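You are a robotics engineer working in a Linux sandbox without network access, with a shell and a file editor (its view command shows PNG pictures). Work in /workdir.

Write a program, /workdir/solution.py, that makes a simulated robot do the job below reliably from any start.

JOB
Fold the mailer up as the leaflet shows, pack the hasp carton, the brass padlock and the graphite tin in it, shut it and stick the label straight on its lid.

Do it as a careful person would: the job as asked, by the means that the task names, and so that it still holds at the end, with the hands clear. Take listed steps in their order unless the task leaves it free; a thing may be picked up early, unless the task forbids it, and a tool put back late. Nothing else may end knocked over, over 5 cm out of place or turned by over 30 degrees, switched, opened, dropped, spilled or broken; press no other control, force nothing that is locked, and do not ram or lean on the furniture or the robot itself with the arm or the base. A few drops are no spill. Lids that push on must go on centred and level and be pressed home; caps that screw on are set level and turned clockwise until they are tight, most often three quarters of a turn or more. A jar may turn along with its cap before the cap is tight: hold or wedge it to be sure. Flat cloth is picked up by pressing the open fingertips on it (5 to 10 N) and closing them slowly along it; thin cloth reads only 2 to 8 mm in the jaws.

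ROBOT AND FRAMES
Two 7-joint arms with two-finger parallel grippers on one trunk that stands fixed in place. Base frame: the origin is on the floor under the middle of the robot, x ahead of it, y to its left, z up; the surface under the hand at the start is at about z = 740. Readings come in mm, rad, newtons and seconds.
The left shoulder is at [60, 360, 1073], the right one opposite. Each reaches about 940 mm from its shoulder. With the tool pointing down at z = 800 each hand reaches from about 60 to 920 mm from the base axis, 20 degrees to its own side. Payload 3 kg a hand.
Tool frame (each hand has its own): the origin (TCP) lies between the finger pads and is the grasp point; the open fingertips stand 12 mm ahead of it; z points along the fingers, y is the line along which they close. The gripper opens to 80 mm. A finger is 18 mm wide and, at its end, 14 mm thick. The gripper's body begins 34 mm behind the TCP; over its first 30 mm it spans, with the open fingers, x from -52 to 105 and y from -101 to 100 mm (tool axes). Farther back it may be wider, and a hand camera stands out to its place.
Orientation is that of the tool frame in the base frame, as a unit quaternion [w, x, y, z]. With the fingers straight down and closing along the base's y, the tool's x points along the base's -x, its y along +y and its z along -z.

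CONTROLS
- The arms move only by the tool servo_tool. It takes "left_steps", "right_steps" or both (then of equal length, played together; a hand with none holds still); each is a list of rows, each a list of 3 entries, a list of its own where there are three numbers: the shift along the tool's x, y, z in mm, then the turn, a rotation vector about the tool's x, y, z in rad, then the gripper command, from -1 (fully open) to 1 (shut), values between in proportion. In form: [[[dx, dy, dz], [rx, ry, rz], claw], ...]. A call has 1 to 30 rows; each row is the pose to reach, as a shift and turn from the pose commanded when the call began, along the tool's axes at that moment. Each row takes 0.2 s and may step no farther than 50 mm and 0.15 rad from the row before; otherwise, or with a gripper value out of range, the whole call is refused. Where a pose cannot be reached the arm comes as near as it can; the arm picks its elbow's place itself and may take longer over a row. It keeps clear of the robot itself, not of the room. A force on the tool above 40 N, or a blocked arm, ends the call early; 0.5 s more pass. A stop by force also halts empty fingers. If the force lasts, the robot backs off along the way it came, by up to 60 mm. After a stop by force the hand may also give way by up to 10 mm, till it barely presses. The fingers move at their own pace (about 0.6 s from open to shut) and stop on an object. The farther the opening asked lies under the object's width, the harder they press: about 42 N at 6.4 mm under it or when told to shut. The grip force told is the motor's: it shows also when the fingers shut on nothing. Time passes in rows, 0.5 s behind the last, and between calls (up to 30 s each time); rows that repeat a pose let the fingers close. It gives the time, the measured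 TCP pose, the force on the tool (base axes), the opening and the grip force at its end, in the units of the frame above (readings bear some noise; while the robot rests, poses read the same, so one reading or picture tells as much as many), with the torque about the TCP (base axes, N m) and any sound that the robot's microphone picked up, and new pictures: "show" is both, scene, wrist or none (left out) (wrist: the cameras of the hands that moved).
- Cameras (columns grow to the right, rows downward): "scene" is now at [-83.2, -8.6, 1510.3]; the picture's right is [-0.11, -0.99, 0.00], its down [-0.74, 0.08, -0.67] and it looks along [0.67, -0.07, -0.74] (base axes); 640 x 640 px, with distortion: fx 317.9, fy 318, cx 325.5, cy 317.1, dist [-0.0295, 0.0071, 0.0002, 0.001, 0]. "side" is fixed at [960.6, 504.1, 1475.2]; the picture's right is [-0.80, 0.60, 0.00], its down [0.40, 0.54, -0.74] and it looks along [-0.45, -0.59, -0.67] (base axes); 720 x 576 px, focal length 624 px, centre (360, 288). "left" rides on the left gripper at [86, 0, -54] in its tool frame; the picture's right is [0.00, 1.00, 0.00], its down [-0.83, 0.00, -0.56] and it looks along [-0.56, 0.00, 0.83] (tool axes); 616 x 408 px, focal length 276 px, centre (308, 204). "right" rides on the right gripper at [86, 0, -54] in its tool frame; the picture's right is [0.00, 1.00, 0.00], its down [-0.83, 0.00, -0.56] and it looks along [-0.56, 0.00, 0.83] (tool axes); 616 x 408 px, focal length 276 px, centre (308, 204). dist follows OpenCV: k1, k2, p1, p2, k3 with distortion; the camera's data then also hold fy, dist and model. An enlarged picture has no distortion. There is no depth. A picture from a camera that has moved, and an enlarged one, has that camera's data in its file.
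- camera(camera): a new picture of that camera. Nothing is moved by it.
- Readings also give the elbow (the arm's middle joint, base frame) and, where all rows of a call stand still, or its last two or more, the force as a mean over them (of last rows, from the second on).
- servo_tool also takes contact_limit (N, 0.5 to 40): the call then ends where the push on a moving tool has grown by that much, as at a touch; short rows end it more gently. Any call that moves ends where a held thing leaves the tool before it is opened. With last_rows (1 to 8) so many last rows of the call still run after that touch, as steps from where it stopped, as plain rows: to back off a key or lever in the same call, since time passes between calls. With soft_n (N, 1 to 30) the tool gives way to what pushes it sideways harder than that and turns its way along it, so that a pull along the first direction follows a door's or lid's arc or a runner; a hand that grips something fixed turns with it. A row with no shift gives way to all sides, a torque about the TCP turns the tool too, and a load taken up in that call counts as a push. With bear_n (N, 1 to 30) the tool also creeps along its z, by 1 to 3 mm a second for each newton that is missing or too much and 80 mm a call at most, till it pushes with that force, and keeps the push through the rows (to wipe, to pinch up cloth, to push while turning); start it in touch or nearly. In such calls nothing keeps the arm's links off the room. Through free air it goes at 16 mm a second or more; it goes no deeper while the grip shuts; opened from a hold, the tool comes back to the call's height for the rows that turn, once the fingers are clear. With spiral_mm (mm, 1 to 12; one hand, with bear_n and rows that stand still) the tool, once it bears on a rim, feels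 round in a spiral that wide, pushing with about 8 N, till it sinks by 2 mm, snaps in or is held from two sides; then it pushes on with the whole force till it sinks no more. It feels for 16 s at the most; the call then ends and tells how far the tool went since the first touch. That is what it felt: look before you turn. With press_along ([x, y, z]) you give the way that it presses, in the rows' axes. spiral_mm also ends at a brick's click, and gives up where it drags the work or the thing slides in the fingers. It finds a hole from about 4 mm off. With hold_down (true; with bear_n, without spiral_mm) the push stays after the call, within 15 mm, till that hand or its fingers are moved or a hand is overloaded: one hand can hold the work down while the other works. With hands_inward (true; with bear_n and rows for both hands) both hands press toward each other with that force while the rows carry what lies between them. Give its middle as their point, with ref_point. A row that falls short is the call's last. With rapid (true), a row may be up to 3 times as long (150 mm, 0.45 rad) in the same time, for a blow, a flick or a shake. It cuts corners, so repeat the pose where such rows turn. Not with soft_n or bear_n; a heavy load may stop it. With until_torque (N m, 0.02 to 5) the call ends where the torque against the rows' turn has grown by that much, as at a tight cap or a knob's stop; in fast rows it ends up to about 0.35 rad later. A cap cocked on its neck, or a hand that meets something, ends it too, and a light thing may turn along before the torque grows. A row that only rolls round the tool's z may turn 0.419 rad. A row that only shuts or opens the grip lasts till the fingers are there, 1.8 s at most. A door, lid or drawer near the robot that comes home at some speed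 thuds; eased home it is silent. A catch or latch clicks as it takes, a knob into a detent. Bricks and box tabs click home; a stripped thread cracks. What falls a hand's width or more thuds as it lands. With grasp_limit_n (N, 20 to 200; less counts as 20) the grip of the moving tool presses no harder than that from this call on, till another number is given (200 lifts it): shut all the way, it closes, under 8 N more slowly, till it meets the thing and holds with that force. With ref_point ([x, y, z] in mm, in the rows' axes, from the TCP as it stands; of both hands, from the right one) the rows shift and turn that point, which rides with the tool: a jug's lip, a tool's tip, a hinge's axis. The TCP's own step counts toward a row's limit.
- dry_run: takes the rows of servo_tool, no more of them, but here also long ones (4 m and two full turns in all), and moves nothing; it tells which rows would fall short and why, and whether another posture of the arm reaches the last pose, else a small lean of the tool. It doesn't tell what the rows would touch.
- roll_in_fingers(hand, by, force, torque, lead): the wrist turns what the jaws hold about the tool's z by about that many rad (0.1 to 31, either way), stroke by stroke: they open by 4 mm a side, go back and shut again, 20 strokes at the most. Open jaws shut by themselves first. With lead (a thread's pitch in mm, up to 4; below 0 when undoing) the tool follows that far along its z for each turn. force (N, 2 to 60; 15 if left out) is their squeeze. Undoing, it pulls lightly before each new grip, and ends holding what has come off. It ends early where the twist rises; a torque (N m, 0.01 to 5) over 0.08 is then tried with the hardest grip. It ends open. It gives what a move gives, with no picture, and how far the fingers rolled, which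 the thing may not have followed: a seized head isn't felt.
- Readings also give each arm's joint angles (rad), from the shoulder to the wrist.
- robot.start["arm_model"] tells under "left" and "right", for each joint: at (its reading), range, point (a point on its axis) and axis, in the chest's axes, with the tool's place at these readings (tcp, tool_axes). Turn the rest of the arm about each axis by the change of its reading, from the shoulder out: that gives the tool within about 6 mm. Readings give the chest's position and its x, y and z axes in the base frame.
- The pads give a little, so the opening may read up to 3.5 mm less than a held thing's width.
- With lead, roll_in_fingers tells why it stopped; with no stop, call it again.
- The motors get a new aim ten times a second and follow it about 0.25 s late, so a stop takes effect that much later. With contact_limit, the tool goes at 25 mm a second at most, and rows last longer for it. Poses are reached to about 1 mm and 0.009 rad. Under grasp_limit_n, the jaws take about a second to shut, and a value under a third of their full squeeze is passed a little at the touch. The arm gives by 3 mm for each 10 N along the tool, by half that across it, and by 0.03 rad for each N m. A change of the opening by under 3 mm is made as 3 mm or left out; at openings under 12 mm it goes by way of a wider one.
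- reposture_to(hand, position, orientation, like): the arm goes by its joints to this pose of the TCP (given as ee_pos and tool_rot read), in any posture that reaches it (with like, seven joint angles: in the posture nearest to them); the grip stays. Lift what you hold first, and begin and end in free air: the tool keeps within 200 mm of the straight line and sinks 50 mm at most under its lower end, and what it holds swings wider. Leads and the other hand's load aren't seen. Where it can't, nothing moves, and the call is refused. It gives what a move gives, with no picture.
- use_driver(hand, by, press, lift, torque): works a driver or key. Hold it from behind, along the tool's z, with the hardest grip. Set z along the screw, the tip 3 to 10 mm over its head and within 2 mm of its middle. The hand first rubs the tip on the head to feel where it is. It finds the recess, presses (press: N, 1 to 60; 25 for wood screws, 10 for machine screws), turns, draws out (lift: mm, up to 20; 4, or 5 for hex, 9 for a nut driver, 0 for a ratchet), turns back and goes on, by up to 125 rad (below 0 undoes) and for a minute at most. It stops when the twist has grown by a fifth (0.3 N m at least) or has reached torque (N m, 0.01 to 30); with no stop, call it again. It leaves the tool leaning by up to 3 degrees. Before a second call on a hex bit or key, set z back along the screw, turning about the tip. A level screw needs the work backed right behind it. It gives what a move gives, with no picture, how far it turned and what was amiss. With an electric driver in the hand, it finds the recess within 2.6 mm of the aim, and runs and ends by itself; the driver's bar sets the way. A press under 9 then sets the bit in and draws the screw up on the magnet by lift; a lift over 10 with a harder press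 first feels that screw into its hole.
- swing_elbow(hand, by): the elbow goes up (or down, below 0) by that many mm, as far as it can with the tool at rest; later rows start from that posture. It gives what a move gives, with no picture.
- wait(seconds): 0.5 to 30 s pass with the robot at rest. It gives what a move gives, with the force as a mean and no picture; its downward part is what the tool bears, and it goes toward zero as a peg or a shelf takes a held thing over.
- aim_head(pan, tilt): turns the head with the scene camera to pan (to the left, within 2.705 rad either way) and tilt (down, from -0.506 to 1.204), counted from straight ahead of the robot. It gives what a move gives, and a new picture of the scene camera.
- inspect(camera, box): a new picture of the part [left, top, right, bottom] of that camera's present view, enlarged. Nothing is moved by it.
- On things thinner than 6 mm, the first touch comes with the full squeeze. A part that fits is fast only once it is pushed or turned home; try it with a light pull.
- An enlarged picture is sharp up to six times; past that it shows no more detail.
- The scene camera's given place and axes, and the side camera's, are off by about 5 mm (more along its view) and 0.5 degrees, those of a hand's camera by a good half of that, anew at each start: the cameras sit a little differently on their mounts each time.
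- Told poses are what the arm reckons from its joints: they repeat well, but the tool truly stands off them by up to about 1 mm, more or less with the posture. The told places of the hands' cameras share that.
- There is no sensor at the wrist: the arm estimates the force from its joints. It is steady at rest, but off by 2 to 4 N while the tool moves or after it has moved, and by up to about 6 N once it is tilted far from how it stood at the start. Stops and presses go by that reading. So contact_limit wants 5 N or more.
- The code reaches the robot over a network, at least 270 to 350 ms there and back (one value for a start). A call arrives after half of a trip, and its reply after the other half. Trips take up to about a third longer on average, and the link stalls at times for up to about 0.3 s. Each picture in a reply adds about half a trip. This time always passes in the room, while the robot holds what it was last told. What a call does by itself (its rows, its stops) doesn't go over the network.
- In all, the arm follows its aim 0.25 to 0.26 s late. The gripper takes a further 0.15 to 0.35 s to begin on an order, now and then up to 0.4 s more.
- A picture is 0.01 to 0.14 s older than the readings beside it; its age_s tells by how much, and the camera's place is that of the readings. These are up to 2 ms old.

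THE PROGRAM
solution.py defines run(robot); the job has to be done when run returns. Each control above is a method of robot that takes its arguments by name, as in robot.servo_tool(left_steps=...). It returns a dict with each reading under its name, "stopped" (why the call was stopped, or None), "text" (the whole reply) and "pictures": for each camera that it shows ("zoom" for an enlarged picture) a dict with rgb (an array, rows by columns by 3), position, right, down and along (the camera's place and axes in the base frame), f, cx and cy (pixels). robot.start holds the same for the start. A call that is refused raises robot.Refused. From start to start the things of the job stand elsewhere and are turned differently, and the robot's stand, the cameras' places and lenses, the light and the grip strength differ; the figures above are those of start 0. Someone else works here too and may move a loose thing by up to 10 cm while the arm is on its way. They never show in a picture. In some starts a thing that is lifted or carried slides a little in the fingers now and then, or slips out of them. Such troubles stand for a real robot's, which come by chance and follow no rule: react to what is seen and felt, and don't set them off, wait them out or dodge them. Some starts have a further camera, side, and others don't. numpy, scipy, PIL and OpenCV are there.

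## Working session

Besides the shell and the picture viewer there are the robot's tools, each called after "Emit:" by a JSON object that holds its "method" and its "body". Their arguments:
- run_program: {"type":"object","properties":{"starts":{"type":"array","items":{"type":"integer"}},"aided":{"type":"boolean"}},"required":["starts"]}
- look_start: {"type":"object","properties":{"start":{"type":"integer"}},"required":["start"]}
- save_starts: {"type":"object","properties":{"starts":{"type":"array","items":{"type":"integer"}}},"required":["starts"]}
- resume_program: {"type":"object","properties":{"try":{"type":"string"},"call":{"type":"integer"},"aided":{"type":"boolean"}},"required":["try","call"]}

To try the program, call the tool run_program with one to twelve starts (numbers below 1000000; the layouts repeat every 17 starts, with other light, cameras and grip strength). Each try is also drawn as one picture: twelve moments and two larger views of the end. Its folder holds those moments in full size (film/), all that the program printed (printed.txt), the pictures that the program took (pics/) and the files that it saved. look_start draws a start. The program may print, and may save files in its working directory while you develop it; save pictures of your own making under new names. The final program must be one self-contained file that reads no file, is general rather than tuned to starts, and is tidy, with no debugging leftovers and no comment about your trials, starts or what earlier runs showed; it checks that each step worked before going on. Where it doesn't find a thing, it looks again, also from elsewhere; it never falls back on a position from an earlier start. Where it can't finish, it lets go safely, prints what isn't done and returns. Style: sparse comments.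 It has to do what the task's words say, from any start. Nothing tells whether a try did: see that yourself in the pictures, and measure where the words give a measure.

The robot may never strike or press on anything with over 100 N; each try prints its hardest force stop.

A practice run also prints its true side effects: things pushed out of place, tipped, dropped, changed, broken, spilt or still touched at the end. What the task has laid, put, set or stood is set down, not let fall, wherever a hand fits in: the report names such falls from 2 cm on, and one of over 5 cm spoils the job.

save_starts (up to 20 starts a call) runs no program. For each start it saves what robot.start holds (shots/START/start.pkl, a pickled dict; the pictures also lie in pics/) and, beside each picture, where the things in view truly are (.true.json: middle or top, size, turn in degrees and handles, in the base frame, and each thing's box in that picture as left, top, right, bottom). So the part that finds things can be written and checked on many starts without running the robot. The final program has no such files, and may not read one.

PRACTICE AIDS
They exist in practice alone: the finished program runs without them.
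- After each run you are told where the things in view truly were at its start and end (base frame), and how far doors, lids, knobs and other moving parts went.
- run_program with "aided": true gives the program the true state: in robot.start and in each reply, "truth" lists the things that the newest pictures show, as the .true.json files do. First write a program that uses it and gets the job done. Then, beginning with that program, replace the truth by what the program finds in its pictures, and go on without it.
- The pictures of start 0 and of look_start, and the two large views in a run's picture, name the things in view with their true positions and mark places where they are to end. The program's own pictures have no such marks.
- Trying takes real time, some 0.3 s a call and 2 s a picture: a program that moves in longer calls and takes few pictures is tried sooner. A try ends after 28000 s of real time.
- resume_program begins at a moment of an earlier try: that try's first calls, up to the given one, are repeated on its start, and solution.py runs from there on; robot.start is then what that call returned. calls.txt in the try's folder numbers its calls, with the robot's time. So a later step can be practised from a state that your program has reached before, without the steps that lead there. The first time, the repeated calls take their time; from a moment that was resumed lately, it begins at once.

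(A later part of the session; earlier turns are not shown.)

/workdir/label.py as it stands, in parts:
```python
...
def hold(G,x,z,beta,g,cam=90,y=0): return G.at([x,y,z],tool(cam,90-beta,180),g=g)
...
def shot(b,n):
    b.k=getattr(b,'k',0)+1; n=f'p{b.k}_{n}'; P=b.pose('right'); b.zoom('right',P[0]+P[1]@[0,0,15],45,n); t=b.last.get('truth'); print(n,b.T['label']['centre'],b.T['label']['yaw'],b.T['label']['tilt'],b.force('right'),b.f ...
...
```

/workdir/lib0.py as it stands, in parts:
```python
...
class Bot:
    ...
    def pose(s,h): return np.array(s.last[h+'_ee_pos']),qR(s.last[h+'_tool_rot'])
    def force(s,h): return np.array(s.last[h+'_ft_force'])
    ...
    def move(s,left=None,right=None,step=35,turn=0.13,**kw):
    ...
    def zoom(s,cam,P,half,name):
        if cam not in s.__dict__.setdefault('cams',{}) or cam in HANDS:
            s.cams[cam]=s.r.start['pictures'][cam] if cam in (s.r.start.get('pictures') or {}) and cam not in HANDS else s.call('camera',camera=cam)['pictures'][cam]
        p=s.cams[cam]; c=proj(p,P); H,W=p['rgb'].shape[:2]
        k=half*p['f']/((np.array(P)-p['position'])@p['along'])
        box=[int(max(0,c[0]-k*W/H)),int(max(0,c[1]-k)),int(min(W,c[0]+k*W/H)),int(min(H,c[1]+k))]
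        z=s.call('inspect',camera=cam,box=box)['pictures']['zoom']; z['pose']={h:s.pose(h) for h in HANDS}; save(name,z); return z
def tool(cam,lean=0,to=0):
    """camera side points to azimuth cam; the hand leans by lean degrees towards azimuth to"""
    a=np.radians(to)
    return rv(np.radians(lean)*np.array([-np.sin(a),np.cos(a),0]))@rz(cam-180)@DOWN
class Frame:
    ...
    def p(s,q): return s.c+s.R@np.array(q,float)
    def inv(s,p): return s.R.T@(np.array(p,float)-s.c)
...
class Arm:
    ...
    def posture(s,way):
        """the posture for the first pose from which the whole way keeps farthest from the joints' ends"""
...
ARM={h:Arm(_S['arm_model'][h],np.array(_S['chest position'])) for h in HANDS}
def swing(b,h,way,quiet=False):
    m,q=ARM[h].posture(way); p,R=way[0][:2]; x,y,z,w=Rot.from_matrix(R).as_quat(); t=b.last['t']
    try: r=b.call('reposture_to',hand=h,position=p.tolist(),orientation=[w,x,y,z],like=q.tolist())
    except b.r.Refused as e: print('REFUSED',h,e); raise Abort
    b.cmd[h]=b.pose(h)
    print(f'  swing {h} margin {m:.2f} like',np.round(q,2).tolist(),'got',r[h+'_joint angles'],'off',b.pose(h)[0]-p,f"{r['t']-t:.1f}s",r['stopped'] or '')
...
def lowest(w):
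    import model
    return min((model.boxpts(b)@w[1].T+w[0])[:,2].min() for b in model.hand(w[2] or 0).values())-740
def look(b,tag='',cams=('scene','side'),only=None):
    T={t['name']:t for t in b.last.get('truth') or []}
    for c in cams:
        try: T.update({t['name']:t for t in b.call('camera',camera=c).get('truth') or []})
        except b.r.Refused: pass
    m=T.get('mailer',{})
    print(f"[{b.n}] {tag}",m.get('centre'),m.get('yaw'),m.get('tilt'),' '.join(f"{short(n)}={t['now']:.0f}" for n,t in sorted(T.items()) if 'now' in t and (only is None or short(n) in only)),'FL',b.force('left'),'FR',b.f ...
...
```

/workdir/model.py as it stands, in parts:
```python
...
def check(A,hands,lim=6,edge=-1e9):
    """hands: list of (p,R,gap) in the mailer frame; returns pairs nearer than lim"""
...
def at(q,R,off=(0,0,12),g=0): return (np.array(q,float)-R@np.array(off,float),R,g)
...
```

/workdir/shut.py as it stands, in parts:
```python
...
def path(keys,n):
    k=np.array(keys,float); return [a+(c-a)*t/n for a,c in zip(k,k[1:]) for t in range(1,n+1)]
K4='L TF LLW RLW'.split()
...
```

```bash
cd /workdir && cat shut.py label.py solution.py model.py lg mont
```

```text
from stages import *
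HL=np.array([56.5,0,59.4]); Y=np.array([0,1.,0])
def ev(a): a=np.radians(a); return np.array([-np.cos(a),0,np.sin(a)])
def lidpt(eps,s,out=0): return HL+s*ev(eps)+out*ev(eps+90)
def flappt(eps,psi,t,out=0): return lidpt(eps,109.4)+t*ev(eps-psi)+out*ev(eps-psi+90)
def flap(F,s,eps,psi,g=0,back=0,gam=20,v=42):
    R=ry(eps-psi-90)@tool(90*s,gam,90*s)
    return F.at(flappt(eps,psi,40)+s*v*Y,R,(0,0,back),g)
def sweep(F,s,phi,eps,out=0,lean=70,g=60):
    a=np.radians(phi); r=np.interp(phi,[0,90,160],[36,44,40]); k=np.clip((phi-80)/20,0,1); r-=13.3*k*np.clip((150-phi)/50,0,1)
    q=lidpt(eps,74,-r*np.sin(a)+(1.5+out)*np.cos(a))+s*Y*(82+r*np.cos(a)+(1.5+out)*np.sin(a))
    R=ry(eps-92)@tool(-90*s,lean,90*s); j=np.sign(R[0,1])
    return F.at(q,R,(6,j*(g/2+13.3*k),12),g)
def vee(F,eps,psi,lean=None,g=80,t=30,gap=0):
    """left hand: front finger on the flap, back finger on the lid"""
    a=flappt(eps,psi,t,1.5+gap)
    if lean is None:
        h=(a-lidpt(eps,0,1.5))@ev(eps+90); lean=eps+np.degrees(np.arcsin(h/g))
    R=ry(lean)@tool(90); j=-np.sign(R[0,1]); k=np.clip((eps-psi-lean)/15+.5,0,1)
    return F.at(a,R,(0,j*(g/2+13.3*k),12),g)
def now(b,n,d): return b.T.get('mailer '+n,{'now':d})['now']
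def path(keys,n):
    k=np.array(keys,float); return [a+(c-a)*t/n for a,c in zip(k,k[1:]) for t in range(1,n+1)]
K4='L TF LLW RLW'.split()
def crease(b,F):
    e=90-now(b,'lid',-19)
    ks=path([(e,0),(150,100)],12)
    b.move(left=[F.at([-20,160,300],tool(90))])
    swing(b,'left',[flap(F,1,e,0,50,80)]+[flap(F,1,*k) for k in ks[3::4]])
    b.move(left=[flap(F,1,e,0,50,20),flap(F,1,e,0,50)]); b.move(left=[flap(F,1,e,0,0)]); state(b,'flap held')
    b.move(left=[flap(F,1,*k) for k in ks]); look(b,'peak',('side',),K4)
    b.move(left=[flap(F,1,*k) for k in path([(150,100),(124,53)],6)]); state(b,'back')
    b.move(left=[flap(F,1,124,53,40)]*2); b.move(left=[flap(F,1,124,53,40,60)]); look(b,'let go',('side',),K4)
def pack(b,F):
    for name,w,u,v,roll in(('hasp carton',36,2,-47,14),('brass padlock',40,-10,45,-14),('graphite tin',44,10,-3,0)):
        t=b.T[name]; c=np.array(t['centre']); ax=t['yaw']+(90 if 'carton' in name else 0)
        if 'tin' in name: ax=b.T['order board']['yaw']+90
        R=tool((ax+90)%180); top=c+[0,0,10.5]; via=F.at([-10,250,130],tool(135))
        b.move(left=[via[:2]+(w+16,),(top+[0,0,90],R),(top+[0,0,25],R)])
        b.move(left=[(top,R)],step=15); b.move(left=[(top,R,0)],grasp_limit_n=20 if 'carton' in name else 40); print(name,b.last['left_gripper_width'],b.last['left_grip_force'])
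        put=lambda dz,g:F.at([u,v,18.5+dz+(3 if roll==0 else 0)],rx(-roll)@tool(180),(0,0,10.5),g)
        b.move(left=[(top+[0,0,90],R)]); b.call('wait',seconds=0.5); print('weight',b.force('left'))
        b.move(left=[via,put(90,0),put(20,0),put(8,0),put(0,0)]); state(b,'put'); print(b.last['left_gripper_width'])
        b.move(left=[put(0,w+4)]*2); b.move(left=[put(90,w+4)]); state(b,'left it'); print(F.inv(b.T[name]['centre']),b.T[name]['yaw'],b.T[name]['tilt'])
        F=tframe(b)
    b.move(left=[via],grasp_limit_n=200)
def wings(b,s,peak=152):
    h,o=('left','right') if s>0 else ('right','left'); look(b,'wing',('scene',),K4)
    F=tframe(b); e=90-now(b,'lid',-19); p=now(b,'tuck flap',52)
    swing(b,h,[sweep(F,s,0,e,25)[:1]+sweep(F,s,0,e)[1:]][:0]+[(sweep(F,s,0,e,25)[0]+F.R@[0,70*s,40],sweep(F,s,0,e)[1])]+[sweep(F,s,k,e) for k in(0,90,150)])
    swing(b,o,[flap(F,-s,e,p,50,80),flap(F,-s,e,p)])
    b.move(**{o:[flap(F,-s,e,p,50,20),flap(F,-s,e,p,50)],h:[sweep(F,s,0,e,12)]}); b.move(**{o:[flap(F,-s,e,p,0)]}); state(b,'flap held')
    for ks in((0,15,30,45),(60,75,90,105),(120,130,140,peak)): b.move(**{h:[sweep(F,s,k,e) for k in ks]}); look(b,f'sweep{ks[-1]}',('side',),K4)
    b.call('wait',seconds=3)
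    w=sweep(F,s,90,e,12); b.move(**{h:[sweep(F,s,k,e) for k in(135,120,105,90)]+[w,(w[0]+F.R@[0,80*s,60],w[1])]})
    b.move(**{o:[flap(F,-s,e,p,40)]*2}); w=flap(F,-s,e,p,40,70); b.move(**{o:[w,(w[0]+F.R@[0,-100*s,0],w[1])]}); look(b,'done',('side',),K4)
def shut(b):
    look(b,'shut',('scene',),K4); F=tframe(b); e=90-now(b,'lid',-19); p=now(b,'tuck flap',52)+4
    w=vee(F,e,p,8,gap=12); up=(w[0]+[0,0,40],w[1],80); ks=((45,p),(41,68),(38,80),(36,95),(34,108),(28,108),(21,106))
    b.move(left=[up,w])
    for es in((e,110,100,90),(80,70),(60,52)): b.move(left=[vee(F,k,p,np.interp(k,[60,110],[22,8])) for k in es],step=12); look(b,f'push{es[-1]}',('side',),K4)
    for k in ks: b.move(left=[vee(F,*k)],step=5); look(b,f'vee{k}',('side',),K4); b.zoom('side',F.p([0,0,60]),130,f'v{k[0]}')
    for u,z in((-24,74),(-26,68),(-27,64),(-27,60)):
        b.move(left=[F.at([u,0,z],tool(90),g=80)],step=4); look(b,f'home{z}',('side',),K4)
    b.call('wait',seconds=5); b.move(left=[F.at([-27,0,75],tool(90)),F.at([-27,100,200],tool(90))]); look(b,'shut',('side',),K4); b.zoom('scene',F.p([0,0,50]),130,'shut')
def pack(b,F):
    via=F.at([-10,250,130],tool(135))
    for name,w,u,v,roll in(('hasp carton',36,2,-47,14),('brass padlock',40,-8,45,-14),('graphite tin',44,8,-3,0)):
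        for tr in range(3):
            b.move(left=[via[:2]+(w+16,)]); look(b,'via',('scene',),'')
            t=b.T[name]; c=np.array(t['centre']); ax=t['yaw']+(90 if 'carton' in name else 0)
            if 'tin' in name: ax=b.T['order board']['yaw']+90
            if 'lock' in name: c=c-rz(t['yaw'])@[0,13,0]
            R=tool((ax+90)%180); top=c+[0,0,6]
            b.move(left=[(top+[0,0,90],R),(top+[0,0,25],R)])
            b.move(left=[(top,R)],step=15); b.move(left=[(top,R,0)],grasp_limit_n=20 if 'carton' in name else 40); print(name,b.last['left_gripper_width'],b.last['left_grip_force'])
            b.move(left=[(top+[0,0,25],R),(top+[0,0,90],R)]); print(b.last['left_gripper_width'])
            if b.last['left_gripper_width']>w-5: break
        put=lambda dz,g:F.at([u,v,(22.5 if roll==0 else 18.5)+dz],rx(-roll)@tool(180),(0,0,6),g)
        b.move(left=[via,put(90,0),put(20,0),put(8,0),put(0,0)]); state(b,'put'); print(b.last['left_gripper_width'])
        b.move(left=[put(0,w+4)]*2); b.move(left=[put(90,w+4)]); look(b,'left it',('scene',),''); print(F.inv(b.T[name]['centre']),b.T[name]['yaw'],b.T[name]['tilt'])
        F=tframe(b)
    b.move(left=[via],grasp_limit_n=200)
def tuck(F,eps,psi,t=30,gap=0,g=60):
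    """both fingertips on the outer face of the flap, closing line along the crease"""
    lean=np.interp(eps-psi,[-20,10,60],[0,10,8]); R=ry(lean)@tool(180); n=R.T@-ev(eps-psi+90)
    tips=np.array([(8.7,0,9),(5.7,0,12),(-5.7,0,12),(-8.7,0,9)]); w=np.exp(tips@n*1.5)
    return F.at(flappt(eps,psi,t,1.5+gap),R,w@tips/w.sum(),g)
def backstop(F,du=0,dz=0,lean=45,cam=180): return F.at([58.5+du,0,30+dz],tool(cam,lean,0),(5.7 if cam==0 else -5.7,0,12),40)
def tuck(F,eps,psi,t=30,gap=0,g=60):
    """both fingertips on the outer face of the flap, closing line along the crease"""
    lean=np.interp(eps-psi,[-80,-20,10,60],[-8,0,8,8]); R=ry(lean)@tool(180); n=R.T@-ev(eps-psi+90)
    tips=np.array([(8.7,0,9),(5.7,0,12),(-5.7,0,12),(-8.7,0,9)]); w=np.exp(tips@n*1.5)
    return F.at(flappt(eps,psi,t,1.5+gap),R,w@tips/w.sum(),g)
def backstop(F,du=0,dz=0): return F.at([58.5+du,0,35+dz],tool(180,42,0),(6,0,11.7),60)
def shut(b):
    look(b,'shut',('scene',),K4); F=tframe(b); e=90-now(b,'lid',-26); p=now(b,'tuck flap',49)+4
    w=tuck(F,e,p,gap=12); up=(w[0]+[0,0,40],w[1],60); ks=((47,58),(43,68),(40,80),(37,95),(35,108),(29,108),(22,107))
    away=backstop(F,40,190); away=(away[0]+[0,-290,0],)+away[1:]
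    swing(b,'right',[away,backstop(F)])
    b.move(left=[up,w])
    b.move(left=[tuck(F,k,p) for k in np.linspace(e,50,8)],step=12); look(b,'pushed',('scene',),K4)
    b.move(right=[backstop(F,60,90),backstop(F,40,30),backstop(F,10),backstop(F,3),backstop(F)]); state(b,'backstop')
    for k in ks: b.move(left=[tuck(F,*k)],step=5); look(b,f'tuck{k}',('side',),K4)
    w=tuck(F,22,107,gap=10); b.move(left=[w,(w[0]+[0,0,50],w[1])]); look(b,'let go',('side',),K4)
    b.move(right=[backstop(F,10),backstop(F,40,30),backstop(F,60,90),away])
    on=lambda z:F.at([-38,0,z],tool(180),g=60)
    b.move(left=[on(120),on(90)])
    for z in(80,70,64,61,59): b.move(left=[on(z)],step=4); look(b,f'home{z}',('side',),K4)
    b.call('wait',seconds=5); b.move(left=[on(75),F.at([-27,200,200],tool(180))]); look(b,'shut',('side',),K4); b.zoom('scene',F.p([0,0,50]),130,'shut')
    b.call('wait',seconds=10); look(b,'later',('side',),K4)
    c=np.array(b.T['label']['centre']); a=b.T['label']['yaw']+90
    b.move(right=[(c+rz(a)@[-60,0,100],tool(a+180))]); b.zoom('right',c,70,'lab0')
def vee(F,eps,psi,g=50,lean=None,t=30,gap=0,v=0):
    """left hand: front finger on the flap, back finger on the lid"""
    a=flappt(eps,psi,t,1.5+gap)
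    if lean is None: lean=eps+np.degrees(np.arcsin((a-lidpt(eps,0,1.5))@ev(eps+90)/g))
    R=ry(lean)@tool(90); j=-np.sign(R[0,1]); k=np.clip((eps-psi-lean)/15+.5,0,1)
    return F.at(a+v*Y,R,(0,j*(g/2+13.3*k),12),g)
def backstop(F,du=0,dz=0,v=0,cam=180,lean=42,g=80): return F.at([59+du,v,35+dz],tool(cam,lean,0),(6 if cam else -6,0,11.7),g)
def backstop(F,du=0,dz=0,dv=0,lean=38): return F.at([59+du,dv,46+dz],tool(0,lean,0),(-6,0,11.7),50)
def shut(b):
    look(b,'shut',('scene',),K4); F=tframe(b); e=90-now(b,'lid',-26); p=now(b,'tuck flap',49)+5
    w=vee(F,e,p,40,8,gap=12); up=(w[0]+[0,0,40],w[1],40); ks=((45,58),(41,68),(38,80),(36,95),(34,108),(28,108),(21,106))
    away=backstop(F,40,190); away=(away[0]+[0,-290,0],)+away[1:]
    swing(b,'right',[away,backstop(F)])
    b.move(left=[up,w])
    b.move(left=[vee(F,k,p,40,8) for k in np.linspace(e,55,8)]+[vee(F,*ks[0],40)],step=12); look(b,'pushed',('side',),K4)
    b.move(left=[vee(F,*ks[1],40)],step=5)
    for way in([(70,60,-140),(60,20,0),(10,0),(0,0)],[(40,60,-140),(20,10,-60),(10,0),(0,0)]):
        print(dry(b,right=[backstop(F,*k) for k in way])['text'][:400])
    b.move(right=[backstop(F,40,80,-160),backstop(F,20,10,-60),backstop(F,10),backstop(F,3),backstop(F)]); state(b,'backstop')
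    for k in ks[1:]: b.move(left=[vee(F,*k,40)],step=5); look(b,f'tuck{k}',('side',),K4)
    w=vee(F,21,106,40); b.move(left=[(w[0],w[1],64)]*2); b.move(left=[(w[0]+[-10,0,50],w[1])]); look(b,'let go',('side',),K4)
    b.move(right=[backstop(F,10),backstop(F,20,10,-60),backstop(F,40,80,-160),away])
    on=lambda z:F.at([-38,0,z],tool(180),g=60)
    b.move(left=[on(130),on(95)])
    for z in(80,70,64,61,59): b.move(left=[on(z)],step=4); look(b,f'home{z}',('side',),K4)
    b.call('wait',seconds=5); b.move(left=[on(75),F.at([-27,200,200],tool(180))]); look(b,'shut',('side',),K4); b.zoom('scene',F.p([0,0,50]),130,'shut')
    b.call('wait',seconds=10); look(b,'later',('side',),K4)
from shut import *
def hold(G,x,z,beta,g,cam=90,y=0): return G.at([x,y,z],tool(cam,90-beta,180),g=g)
def dab(F,u,v,z,g=30,lean=30): return F.at([u,v,z],tool(0,lean,0),(-5.7,0,12),g)
def shot(b,n):
    b.k=getattr(b,'k',0)+1; n=f'p{b.k}_{n}'; P=b.pose('right'); b.zoom('right',P[0]+P[1]@[0,0,15],45,n); t=b.last.get('truth'); print(n,b.T['label']['centre'],b.T['label']['yaw'],b.T['label']['tilt'],b.force('right'),b.force('left'),b.last['right_gripper_width'])
def label(b,B=42):
    look(b,'label',('scene',),''); F=Frame([498,-84],0); t=b.T['label']; G=Frame(t['centre'],t['yaw']+90); V=-20
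    best=[]
    for cam in(90,-90):
        way=[hold(G,-60,130,B,24,cam),hold(G,-9,76,B,24,cam),hold(G,-50,150,B,0,cam),hold(F,-10,130,B,0,cam,V),hold(F,-6,72,B,0,cam,V)]
        best.append((ARM['right'].posture(way)[0],cam,way))
    print([x[:2] for x in best]); _,cam,way=max(best,key=lambda x:x[0])
    swing(b,'right',way)
    b.move(right=[hold(G,-45,80,B,32,cam),hold(G,-25,80,B,32,cam),hold(G,-9,80,B,32,cam)]); shot(b,'l0')
    for i,g in enumerate((22,14,7,0)): b.move(right=[hold(G,-9,80,B,g,cam)]*2,grasp_limit_n=20); shot(b,f'l1{"abcd"[i]}')
    b.move(right=[hold(G,-8,86,B,0,cam)],step=3); shot(b,'l3')
    b.move(right=[hold(G,-8,94,B,0,cam)],step=3); shot(b,'l4')
    b.move(right=[hold(G,-8,115,B,0,cam)],step=3); shot(b,'l5')
    b.move(right=way[2:4]+[hold(F,-2,95,B,0,cam,V)]); shot(b,'l6'); b.zoom('scene',F.p([0,V,60]),70,'s0')
    for i,(u,z) in enumerate(((0,85),(-3,79),(-5,73))): b.move(right=[hold(F,u,z,B,0,cam,V)],step=3); shot(b,f'l{7+i}')
    b.move(right=[hold(F,-5,73,B,14,cam,V)]*3); shot(b,'l10')
    for i,(u,z) in enumerate(((-10,79),(-16,79),(-24,79),(-40,85))): b.move(right=[hold(F,u,z,B,14,cam,V)],step=3); shot(b,f'l{11+i}')
    b.move(right=[hold(F,-40,150,B,14,cam,-250)]); b.zoom('scene',F.p([0,V,60]),70,'s1'); b.zoom('side',F.p([0,V,60]),70,'s2')
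    on=lambda u,z:F.at([u,V,z],tool(180),g=36)
    for u in(18,2,-14):
        b.move(left=[on(u,80),on(u,66)]); b.move(left=[on(u,54)],step=3,contact_limit=6); print(F.inv(b.pose('left')[0]),b.force('left')); b.move(left=[on(u,80)]); look(b,'dab',('scene',),K4)
    b.move(left=[F.at([-27,200,200],tool(180))]); b.zoom('scene',F.p([0,V,60]),70,'s3'); print(b.T['label'])
import sys; sys.path.insert(0,'/workdir')
from label import *
@dev
def run(b):
    sync(b); label(b)
import numpy as np, cv2, pickle
from lib0 import *
def sym(p): return np.array(list(p)+[(a,-b) for a,b in p[::-1]],float)
EAR=np.array([(0,3.3),(48,3.8),(52,8),(52,41.3),(27.5,55),(0,56.3)])
WING=np.array([(0,2.3),(7.5,3.6),(16,7.2),(24.5,14),(32.7,24),(41,35),(49,48),(49,85),(0,101.5)])
TUCK=sym([(0,77.5),(32,77.5),(42,73.5),(49,64.5),(51,54)])
FLAT=dict(FW=0,BW=0,L=0,TF=0,**{s+n:0 for s in 'LR' for n in('FE','BE','OW','WT','IW','LW')})
def panels(A):
    """name -> origin, axes (out, along, inner normal as columns), outline"""
    A={**FLAT,**A}; P={}; X,Y,Z=np.eye(3)
    def add(n,o,out,al,nr,poly):
        t=np.radians(A[n]); a=out*np.cos(t)+nr*np.sin(t); c=nr*np.cos(t)-out*np.sin(t)
        P[n]=(o,np.c_[a,al,c],np.array(poly,float)); return o,a,al,c
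    O=np.array([0,0,1.5]); P['B']=(O,np.eye(3),sym([(-56.5,93.3),(56.5,93.3)]))
    f=add('FW',O-56.5*X,-X,Y,Z,sym([(0,90),(58.3,90),(58.3,11),(52,9),(47.5,2)]))
    k=add('BW',O+56.5*X,X,Y,Z,sym([(0,90),(57.9,90)]))
    l=add('L',k[0]+57.9*k[1],k[1],Y,k[3],sym([(0,82),(109.4,82)]))
    add('TF',l[0]+109.4*l[1],l[1],Y,l[3],TUCK)
    for S,s in(('L',1),('R',-1)):
        add(S+'FE',f[0]+90*s*Y,s*Y,f[1],f[3],EAR); add(S+'BE',k[0]+90*s*Y,s*Y,k[1],k[3],EAR)
        add(S+'LW',l[0]+82*s*Y,s*Y,l[1],l[3],WING)
        w=add(S+'OW',O+93.3*s*Y,s*Y,X,Z,sym([(0,56.8),(7,58.2),(57.9,58.2)]))
        w=add(S+'WT',w[0]+57.9*w[1],w[1],X,w[3],sym([(0,54),(7,54)]))
        add(S+'IW',w[0]+7*w[1],w[1],X,w[3],sym([(0,54),(56.6,51)]))
    return P
_c={}
def pts(poly):
    k=poly.tobytes()
    if k not in _c:
        o=[a+(b-a)*t for a,b in zip(poly,np.roll(poly,-1,0)) for t in np.arange(0,1,2/max(2,np.linalg.norm(b-a)))]
        lo,hi=poly.min(0),poly.max(0); c=poly.astype(np.float32)
        o+=[(x,y) for x in np.arange(lo[0],hi[0],3) for y in np.arange(lo[1],hi[1],3) if cv2.pointPolygonTest(c,(float(x),float(y)),False)>0]
        _c[k]=np.array(o)
    return _c[k]
def hand(g):
    h=g/2; B={}
    for n,s in(('+',1),('-',-1)):
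        y=lambda a,b:sorted((s*(h+a),s*(h+b)))
        B['tip'+n]=[(-8.7,8.7),y(0,13.3),(-5.5,12)]
        B['strut'+n]=[(-9,9),y(4,19),(-14,-5.5)]; B['strut2'+n]=[(-10.5,10.5),y(6,25),(-34,-14)]
    B['body']=[(-21,21),(-101,101),(-70,-34)]; B['body2']=[(-31,31),(-98,98),(-100,-70)]
    B['dark']=[(-52,-20),(-22,22),(-81,-44)]; B['cam']=[(77,111),(-13,13),(-80,-49)]; B['stalk']=[(30,80),(-6,6),(-105,-62)]
    B['link7']=[(-44,44),(-44,44),(-190,-107)]
    return {n:np.array(v,float) for n,v in B.items()}
def sdf(box,q):
    d=np.abs(q-box.mean(1))-(box[:,1]-box[:,0])/2
    return np.linalg.norm(np.maximum(d,0),axis=-1)+np.minimum(d.max(-1),0)
def boxpts(b):
    g=np.stack(np.meshgrid(*[np.linspace(a,c,int((c-a)/6)+2) for a,c in b]),-1).reshape(-1,3); return g[sdf(b,g)>-1e-6]
def check(A,hands,lim=6,edge=-1e9):
    """hands: list of (p,R,gap) in the mailer frame; returns pairs nearer than lim"""
    out=[]; P=panels(A); W={n:o+pts(poly)@M[:,:2].T for n,(o,M,poly) in P.items()}
    for i,(p,R,g) in enumerate(hands):
        H=hand(g)
        for n,w in W.items():
            q=(w-p)@R
            for m,b in H.items():
                d=sdf(b,q).min()-1.5
                if d<lim: out.append((d,f'h{i}.{m}-{n}'))
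        for m,b in H.items():
            w=boxpts(b)@R.T+p; k=w[:,0]>edge-3
            if k.any() and w[k,2].min()<lim: out.append((w[k,2].min(),f'h{i}.{m}-table'))
    if len(hands)==2:
        (p,R,g),(p2,R2,g2)=hands
        out.append(min((sdf(b2,(boxpts(b)@R.T+p-p2)@R2).min(),f'HH {m}-{m2}') for m,b in hand(g).items() for m2,b2 in hand(g2).items()))
    return ' '.join(f'{n}:{d:.0f}' for d,n in sorted(out))
def draw(A,hands,views=((180,5),(90,5),(215,35),(180,89)),S=420,sc=0.85):
    faces=[]
    for n,(o,M,poly) in panels(A).items(): faces.append((o+poly@M[:,:2].T,(110,160,205)))
    for i,(p,R,g) in enumerate(hands):
        for m,b in hand(g).items():
            for ax in range(3):
                for e in(0,1):
                    q=np.zeros((4,3)); q[:,ax]=b[ax,e]; q[:,(ax+1)%3]=b[(ax+1)%3,[0,1,1,0]]; q[:,(ax+2)%3]=b[(ax+2)%3,[0,0,1,1]]
                    faces.append((q@R.T+p,((220,170,150),(150,210,160))[i]))
    ims=[]
    for az,el in views:
        a,e=np.radians([az,el]); d=np.array([np.cos(a)*np.cos(e),np.sin(a)*np.cos(e),np.sin(e)]); r=np.array([-np.sin(a),np.cos(a),0]); u=np.cross(d,r)
        im=np.full((S,S,3),255,np.uint8)
        for q,c in sorted(faces,key=lambda f:(f[0]@d).mean()):
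            w=q-[0,0,70]; px=np.int32(np.c_[S/2+sc*w@r,S/2-sc*w@u]); ov=im.copy(); cv2.fillPoly(ov,[px],c); im=cv2.addWeighted(ov,.6,im,.4,0); cv2.polylines(im,[px],True,(40,40,40),1,cv2.LINE_AA)
        ims.append(im)
    return np.hstack(ims)
def at(q,R,off=(0,0,12),g=0): return (np.array(q,float)-R@np.array(off,float),R,g)
ST=pickle.load(open('/workdir/shots/0/start.pkl','rb')); AM=ST['arm_model']; CH=np.array(ST['chest position'])
def fk(h,q):
    m=AM[h]; R=np.eye(3); t=np.zeros(3); J=[]
    for p,a,d in zip(np.array(m['point']),np.array(m['axis']),np.array(q)-m['at']):
        J.append((R@p+t+CH,R@a)); Q=rv(a/np.linalg.norm(a)*d); t=t+R@(p-Q@p); R=R@Q
    return R@m['tcp']+t+CH,R@np.array(m['tool_axes']).T,J
def ik(h,p,R,q=None,n=150):
    m=AM[h]; lo,hi=np.array(m['range']).T; q=np.array(m['at'] if q is None else q,float)
    for i in range(n):
        P,Q,J=fk(h,q); e=np.r_[(p-P)/300,Rot.from_matrix(R@Q.T).as_rotvec()]
        if np.linalg.norm(e)<1e-3 and i>15: break
        Jm=np.array([np.r_[np.cross(a,P-o)/300,a] for o,a in J]).T; Ji=Jm.T@np.linalg.inv(Jm@Jm.T+2e-3*np.eye(6))
        x=(q-(lo+hi)/2)/((hi-lo)/2); d=Ji@e+(np.eye(7)-Ji@Jm)@(-0.3*x**5)*(i<n-30)
        q=np.clip(q+d*min(1,0.25/np.abs(d).max()),lo,hi)
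    return q,np.linalg.norm(e)*300,np.minimum(q-lo,hi-q)
#!/bin/bash
d=$(ls -d runs/* | tail -1); [ -n "$1" ] && d=$(ls -d runs/$1* | tail -1)
cat $d/log.txt | sed -E 's/ [A-Z]+=-?0\b//g; s/array//g; s/\.0\b//g; s/  +/ /g' | cut -c1-230
echo "total calls: $(tail -1 $d/calls.txt)"
#!/usr/bin/env python3
import sys,glob,cv2,numpy as np,re
# mont cols width pattern... (patterns relative to newest run unless they contain /)
d=sorted(glob.glob('runs/*'))[-1]
cols=int(sys.argv[1]); W=int(sys.argv[2]); fs=[]
key=lambda f:[int(t) if t.isdigit() else t for t in re.split(r'(\d+)',f)]
for p in sys.argv[3:]: fs+=sorted(glob.glob(p if p.startswith(('runs','tmp','shots')) else d+'/'+p),key=key)
ims=[]
for f in fs:
    im=cv2.imread(f); im=cv2.resize(im,(W,int(im.shape[0]*W/im.shape[1])),interpolation=cv2.INTER_AREA)
    cv2.putText(im,(f.split('/')[1][4:]+' ' if f.startswith('runs') and not f.startswith(d) else '')+f.split('/')[-1][:-4],(4,16),0,0.5,(0,0,255),1); ims.append(im)
rows=[]
for i in range(0,len(ims),cols):
    r=ims[i:i+cols]; H=max(x.shape[0] for x in r)
    r=[np.pad(x,((0,H-x.shape[0]),(0,0),(0,0))) for x in r]+[np.zeros((H,W,3),'u1')]*(cols-len(r))
    rows.append(np.hstack(r))
cv2.imwrite('tmp/a.png',np.vstack(rows))
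```

View /workdir/start0/pics/000_scene.png

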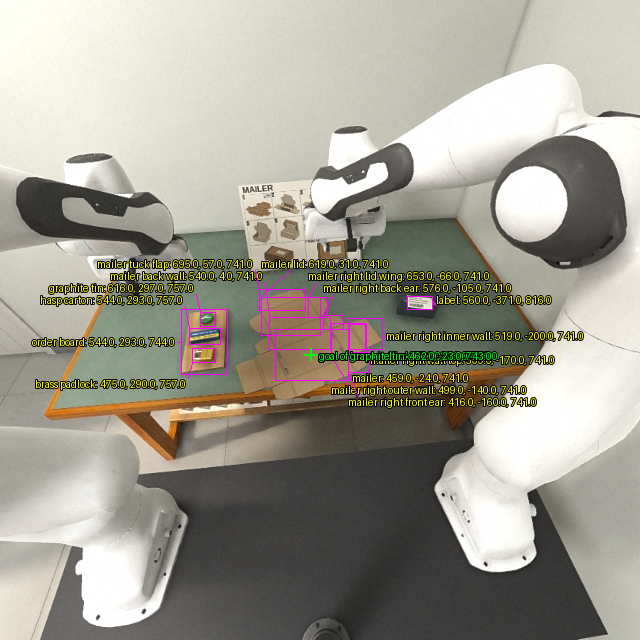

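```bash
cd /workdir && ls runs | tail -8; ls runs/057*; ./lg 057 | tail -40; ./mont 5 380 'p*.png' 's*.png'
```

```text
050_start16
051_start16
052_start16
053_start16
054_start16
055_start16
056_start16
057_start16
calls.txt
film
film.png
log.txt
p10_l7.pkl
p10_l7.png
p11_l8.pkl
p11_l8.png
p12_l9.pkl
p12_l9.png
p13_l10.pkl
p13_l10.png
p14_l11.pkl
p14_l11.png
p15_l12.pkl
p15_l12.png
p16_l13.pkl
p16_l13.png
p17_l14.pkl
p17_l14.png
p1_l0.pkl
p1_l0.png
p2_l1a.pkl
p2_l1a.png
p3_l1b.pkl
p3_l1b.png
p4_l1c.pkl
p4_l1c.png
p5_l1d.pkl
p5_l1d.png
p6_l3.pkl
p6_l3.png
p7_l4.pkl
p7_l4.png
p8_l5.pkl
p8_l5.png
p9_l6.pkl
p9_l6.png
pics
printed.txt
s0.pkl
s0.png
s1.pkl
s1.png
s2.pkl
s2.png
s3.pkl
s3.png
solution.py
[1] label None None None FL [-0.6 0.3 -0.1] FR [-0.1 -0.4 -0.4] w 60.1 49.8
[(np.float64(0.5214769895402008), 90), (np.float64(0.5173250484518798), -90)]
 swing right margin 0.52 like [0.79, 0.38, -0.74, 2.29, -1.92, 0.28, -2.14] got [0.756, 0.377, -0.705, 2.288, -1.923, 0.298, -2.143] off [ 0.1 -0. -0.6] 4.5s 
p1_l0 [675, -374, 816] -122 0 [-0.5 0.7 -1.8] [-0.3 0.2 -1.2] 31.7
p2_l1a [675, -374, 817] -122 0 [-0.3 0.3 -1.9] [-0.2 0.1 -1.2] 23.8
p3_l1b [675, -374, 820] -122 0 [-1. 0.2 -0.8] [-0.3 0.2 -1.2] 13.5
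p4_l1c [675, -374, 821] -122 0 [-1. 0.1 -0.7] [-0.1 0.2 -1.3] 7.6
p5_l1d [675, -374, 821] -122 0 [-2.8 1.4 -1.6] [-0.2 0.1 -1.3] 0.7
p6_l3 [678, -376, 826] -122 3 [ -1.3 2. -11.6] [-0.1 0.1 -1.1] 0.7
p7_l4 [679, -378, 831] -121 5 [ 0.5 -1.4 -12. ] [-0.1 0.1 -1. ] 0.7
p8_l5 [680, -377, 849] -122 16 [ 1.4 -3.2 -15.1] [ 0. 0.1 -1. ] 0.3
p9_l6 [507, -104, 825] -90 45 [-0.9 0.1 -0.1] [ 1.6 0.7 -0.8] 0.3
p10_l7 [510, -104, 816] -90 36 [-0.5 1.2 -0.9] [ 1.9 0.7 -0.4] 0.3
p11_l8 [508, -104, 813] -90 25 [ 0. 0.5 -1.5] [ 1.8 0.7 -0.4] 0.3
p12_l9 [506, -104, 810] -90 16 [-0.3 2.6 -1.3] [ 1.9 0.7 -0.3] 0.3
p13_l10 [505, -104, 808] -90 17 [1.1 2.1 0.2] [ 2. 0.7 -0.4] 13.9
p14_l11 [499, -104, 810] -90 24 [-1.5 0.6 -1.8] [ 2. 1. -0.4] 14.2
p15_l12 [493, -103, 810] -89 24 [-1. 0.2 -1.3] [ 1.8 0.8 -0.3] 14.2
p16_l13 [485, -103, 810] -89 24 [-0.6 0.4 -0.1] [ 1.9 0.9 -0.3] 14.2
p17_l14 [467, -103, 813] -90 34 [-0.5 1.4 -1.5] [2.1 0. 0.4] 14.2
 stopped: stopped in row 4 (left hand): the force on the tool changed by as much as was asked; the commanded pose now li
[ 18.7 -19.9 72.5] [-0.2 0.2 0. ]
[62] dab None None None LLW=90 L=92 RLW=89 TF=88 FL [ 0.7 0.8 -0.6] FR [ 0. 0.9 -1.4] w 36 14.2
 stopped: stopped in row 4 (left hand): the force on the tool changed by as much as was asked; the commanded pose now li
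[ 1.6 -19.6 71.6] [1.9 0.4 0.1]
[66] dab None None None LLW=90 L=92 RLW=89 TF=88 FL [ 0.1 0.7 -1.2] FR [-1.3 0.5 -1.7] w 36 14.2
 stopped: stopped in row 4 (left hand): the force on the tool changed by as much as was asked; the commanded pose now li
[-13.8 -20.4 71.3] [0.5 0.5 1.2]
[70] dab None None None LLW=90 L=92 RLW=89 TF=88 FL [1.7 1.4 0.9] FR [-0.6 0.2 -2. ] w 36 14.2
{'name': 'label', 'centre': [463, -329, 876], 'size': [76, 50, 0], 'yaw': -82, 'tilt': 44, 'foot_top_z': [854, 898]}
total calls: 314 563.6 s inspect
```

View /workdir/tmp/a.png

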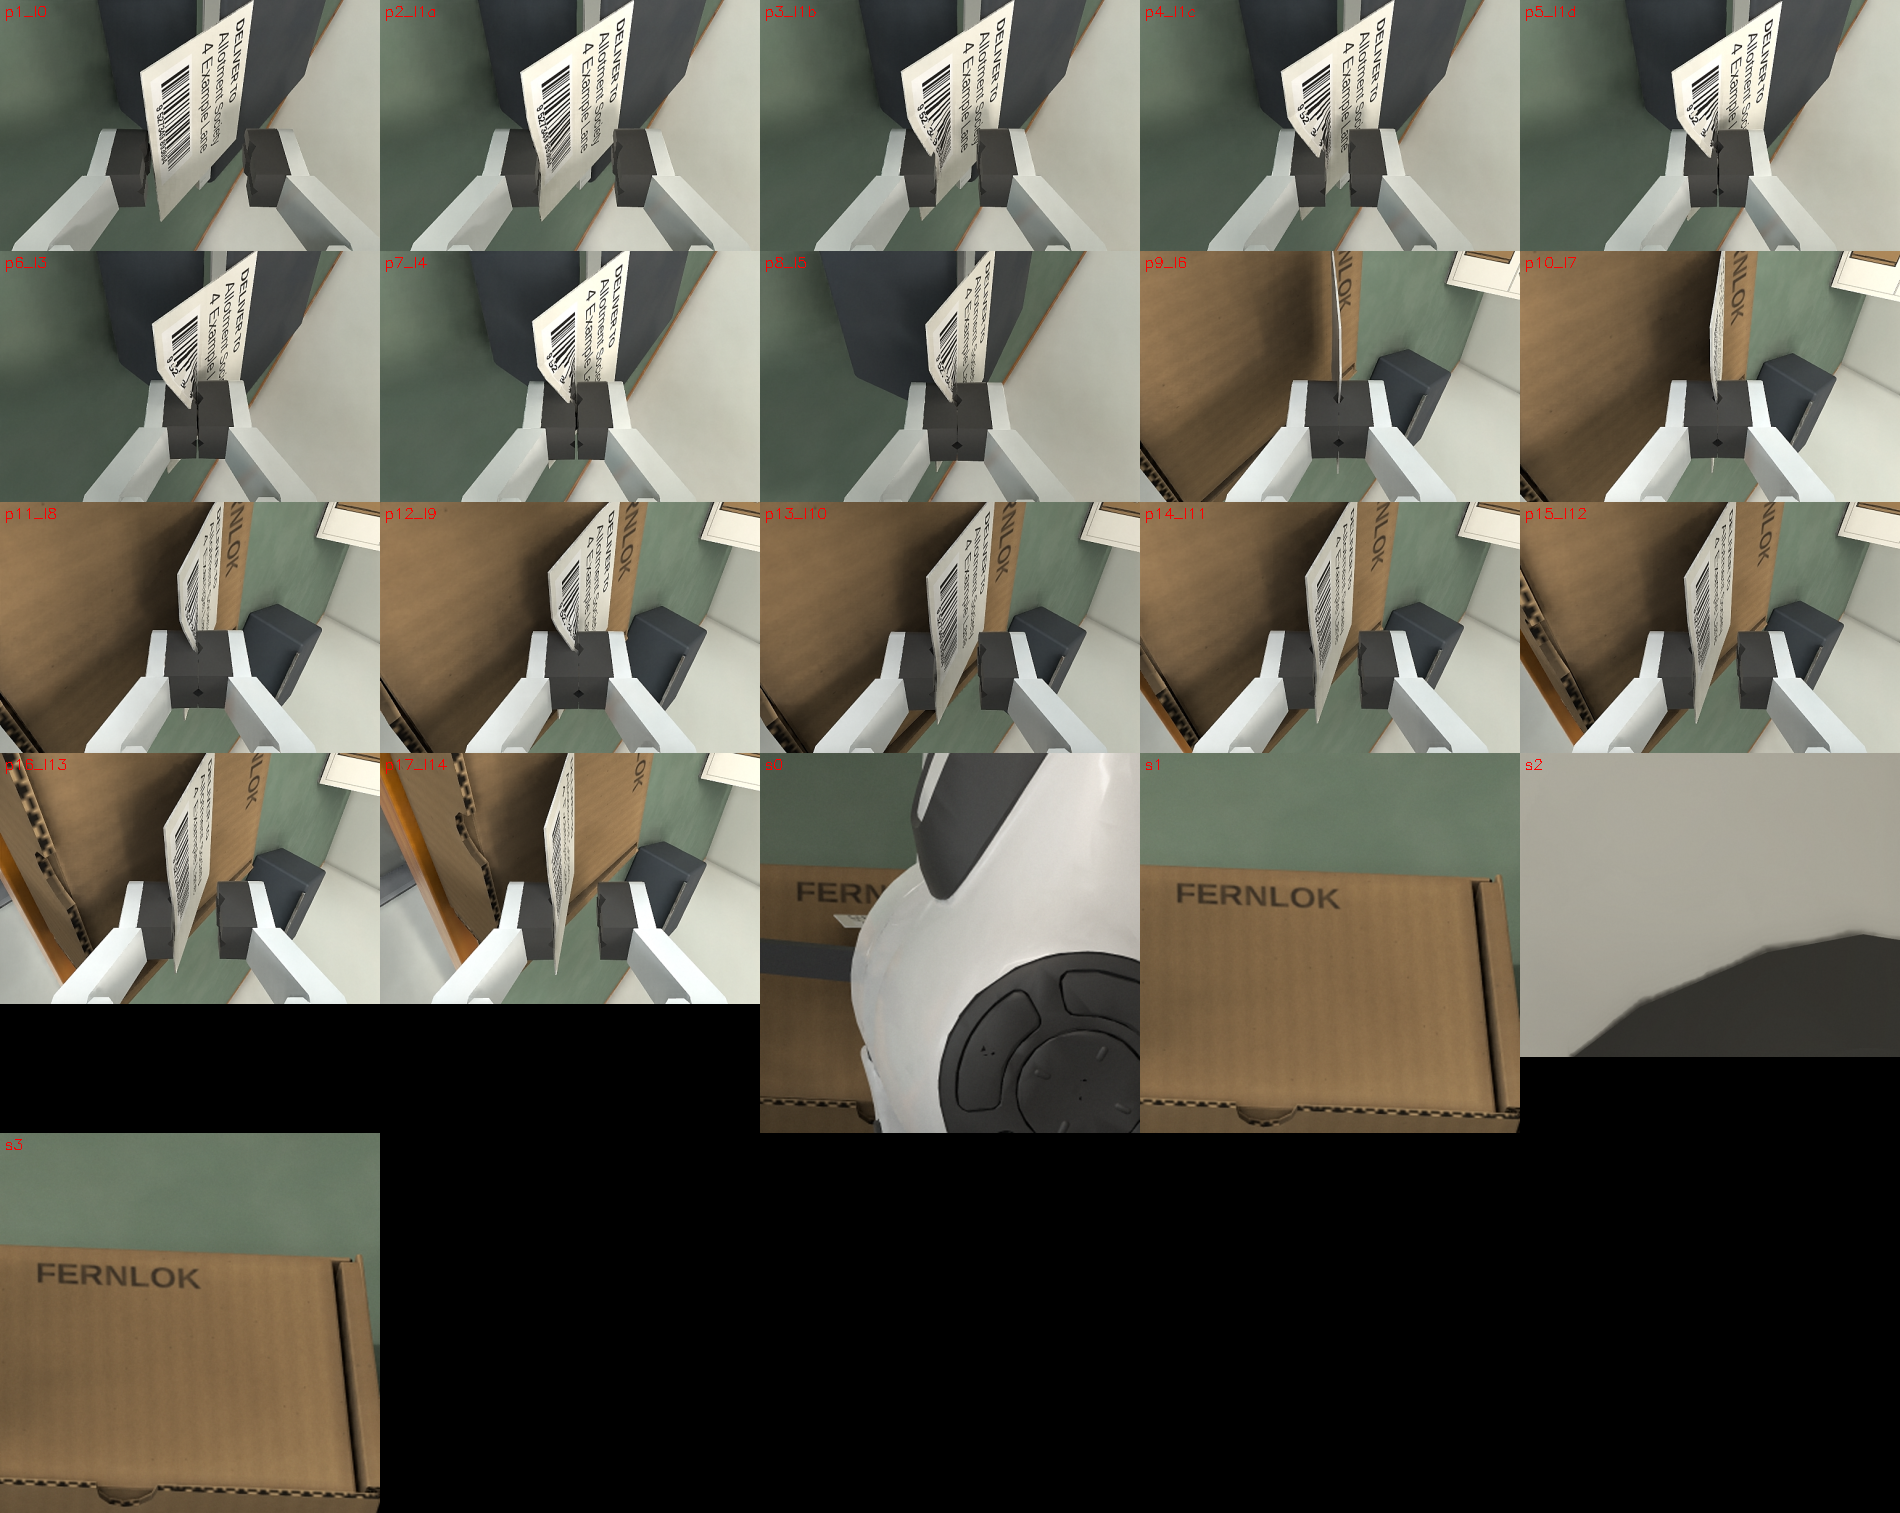

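```bash
cd /workdir && cat >> label.py <<'E'
def poke(F,u,v,z,az=30,lean=52): return F.at([u,v,z],tool(az,lean,az),(-6,0,11.7),0)
def label(b,B=42):
    look(b,'label',('scene',),''); F=Frame([498,-84],0); t=b.T['label']; G=Frame(t['centre'],t['yaw']+90); V=-20
    best=[]
    for cam in(90,-90):
        way=[hold(G,-60,130,B,24,cam),hold(G,-9,76,B,24,cam),hold(G,-50,150,B,0,cam),hold(F,-10,130,B,0,cam,V),hold(F,-6,72,B,0,cam,V)]
        best.append((ARM['right'].posture(way)[0]+(cam<0)*.05,cam,way))
    print([x[:2] for x in best]); _,cam,way=max(best,key=lambda x:x[0])
    swing(b,'right',way)
    swing(b,'left',[poke(F,60,160,200),poke(F,19,V,60)])
    b.move(right=[hold(G,-45,80,B,32,cam),hold(G,-25,80,B,32,cam),hold(G,-9,80,B,32,cam)])
    b.move(right=[hold(G,-9,80,B,g,cam) for g in(22,22,14,14,7,7,0,0)],grasp_limit_n=20); shot(b,'held')
    for x in(-11,-13,-15,-18,-21,-25,-30,-36,-44): b.move(right=[hold(G,x,80,B,0,cam)],step=3); shot(b,f'x{x}')
    b.move(right=way[2:4]+[hold(F,-8,95,B,0,cam,V)]); b.zoom('scene',F.p([0,V,60]),70,'s0')
    for i,(u,z) in enumerate(((-6,85),(-9,79),(-11,73))): b.move(right=[hold(F,u,z,B,0,cam,V)],step=3)
    shot(b,'laid')
    b.move(left=[poke(F,60,60,110),poke(F,25,V,80),poke(F,19,V,68)]); b.move(left=[poke(F,19,V,50)],step=3,contact_limit=6); print(F.inv(b.pose('left')[0]+b.pose('left')[1]@[-6,0,11.7])); shot(b,'poked')
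    b.move(right=[hold(F,-11,73,B,14,cam,V)]*3); shot(b,'open')
    for i,(u,z) in enumerate(((-14,77),(-18,77),(-24,77),(-32,77),(-45,85))): b.move(right=[hold(F,u,z,B,14,cam,V)],step=3); shot(b,f'out{i}')
    b.move(right=[hold(F,-60,150,B,14,cam,-60),hold(F,-40,190,B,14,cam,-300)]); b.move(left=[poke(F,19,V,80),poke(F,40,200,160)]); b.zoom('scene',F.p([0,V,60]),70,'s1')
    on=lambda u,z:F.at([u,V,z],tool(90),g=36)
    on=lambda u,z:F.at([u,V,z],tool(180),g=36)
    swing(b,'left',[F.at([0,200,200],tool(180)),on(0,60)])
    for u in(18,2,-14):
        b.move(left=[on(u,80),on(u,66)]); b.move(left=[on(u,54)],step=3,contact_limit=6); print(F.inv(b.pose('left')[0]),b.force('left')); b.move(left=[on(u,80)]); look(b,'dab',('scene',),K4)
    b.move(left=[F.at([-27,200,200],tool(180))]); b.zoom('scene',F.p([0,V,60]),70,'s3'); print(b.T['label'])
E
cat > tmp/c4.py <<'E'
import sys; sys.path.insert(0,'/workdir')
from label import *
import model
F=Frame([0,0],0); F.c[2]=0
for B in(42,55):
  for cam in(90,-90):
    for az,lean in((30,52),(30,45),(15,50),(45,52)):
        l=poke(F,19,-20,60,az,lean); r=hold(F,-11,73,B,0,cam,-20)
        print(B,cam,az,lean,model.check({},[l,r],lim=-99),round(lowest(l)+740))
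E
python3 tmp/c4.py
```

```text
42 90 30 52 HH tip--tip+:24 5
42 90 30 45 HH tip--tip+:24 20
42 90 15 50 HH tip--tip+:26 9
42 90 45 52 HH tip--tip+:22 5
42 -90 30 52 HH tip--tip-:24 5
42 -90 30 45 HH tip--tip-:24 20
42 -90 15 50 HH tip--tip-:26 9
42 -90 45 52 HH tip--tip-:22 5
55 90 30 52 HH dark-body:18 5
55 90 30 45 HH dark-body:8 20
55 90 15 50 HH dark-body:18 9
55 90 45 52 HH dark-body:15 5
55 -90 30 52 HH dark-body:18 5
55 -90 30 45 HH dark-body:8 20
55 -90 15 50 HH dark-body:18 9
55 -90 45 52 HH dark-body:15 5
```

Emit:
{"method": "resume_program", "body": {"try": "054_start16", "call": 242, "aided": true}}

```text
start 16: the program ran to its end; ended at 537 s after 43 calls; force stops 1, the hardest at 49 N; side effects: lo label feed is still touched; lo label is still touched; picture: runs/058_start16/film.png
truly, at the start (base frame, mm): mailer middle [541.0, -78.0, 741.0], turned -81.0 degrees; hasp carton middle [680.0, 253.0, 757.0], turned -69.0 degrees; mailer inside top [545.0, -78.0, 743.0], turned -81.0 degrees; brass padlock middle [613.0, 232.0, 757.0], turned 12.0 degrees; graphite tin middle [749.0, 275.0, 757.0], turned -72.0 degrees; label middle [675.0, -374.0, 816.0], turned -122.0 degrees; mailer right back ear middle [641.0, -179.0, 741.0], turned to 0.0 degrees (shut 90.0, open 0.0); mailer right lid wing middle [725.0, -155.0, 741.0], turned to 0.0 degrees (shut 90.0, open 0.0); mailer right wall top middle [564.0, -231.0, 741.0], turned to 0.0 degrees (shut 90.0, open 0.0); mailer right outer wall middle [559.0, -199.0, 741.0], turned to -0.0 degrees (shut 90.0, open 0.0); mailer right inner wall middle [569.0, -263.0, 741.0], turned to 0.0 degrees (shut 90.0, open 0.0); mailer back wall middle [625.0, -65.0, 741.0],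 turned to -0.0 degrees (shut 90.0, open 0.0); label feeder middle [725.0, -405.0, 777.0], turned -122.0 degrees; order board middle [680.0, 253.0, 744.0], turned -72.0 degrees; mailer lid middle [708.0, -53.0, 741.0], turned to -0.0 degrees (shut 90.0, open 0.0); mailer right front ear middle [475.0, -204.0, 741.0], turned to -0.0 degrees (shut 90.0, open 0.0)
truly, at the end (base frame, mm): mailer middle [371.0, -70.0, 66.0], turned -67.0 degrees; mailer inside top [368.0, -71.0, 64.0], turned -67.0 degrees; label middle [500.0, -107.0, 821.0], turned -94.0 degrees; label feeder middle [558.0, -112.0, 777.0], turned -94.0 degrees; order board middle [680.0, 253.0, 744.0], turned -72.0 degrees
truly, parts that move: mailer right back ear turns from 90 (shut) to 0 (open) degrees: 0 at the start, 0 to 0 on the way, 0 at the end; mailer right lid wing turns from 90 (shut) to 0 (open) degrees: 0 at the start, 0 to 88.9 on the way, 88.9 at the end; mailer right wall top turns from 90 (shut) to 0 (open) degrees: 0 at the start, 0 to 88.8 on the way, 88.8 at the end; mailer right outer wall turns from 90 (shut) to 0 (open) degrees: -0 at the start, -0 to 89.5 on the way, 89.5 at the end; mailer right inner wall turns from 90 (shut) to 0 (open) degrees: 0 at the start, 0 to 90.4 on the way, 90.4 at the end; mailer back wall turns from 90 (shut) to 0 (open) degrees: -0 at the start, -0 to 90.5 on the way, 90.5 at the end; mailer lid turns from 90 (shut) to 0 (open) degrees: -0 at the start, -0 to 90.4 on the way, 90.4 at the end; mailer right front ear turns from 90 (shut) to 0 (open) degrees: -0 at the start, -0 to -0 on the way, -0 at the end
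```

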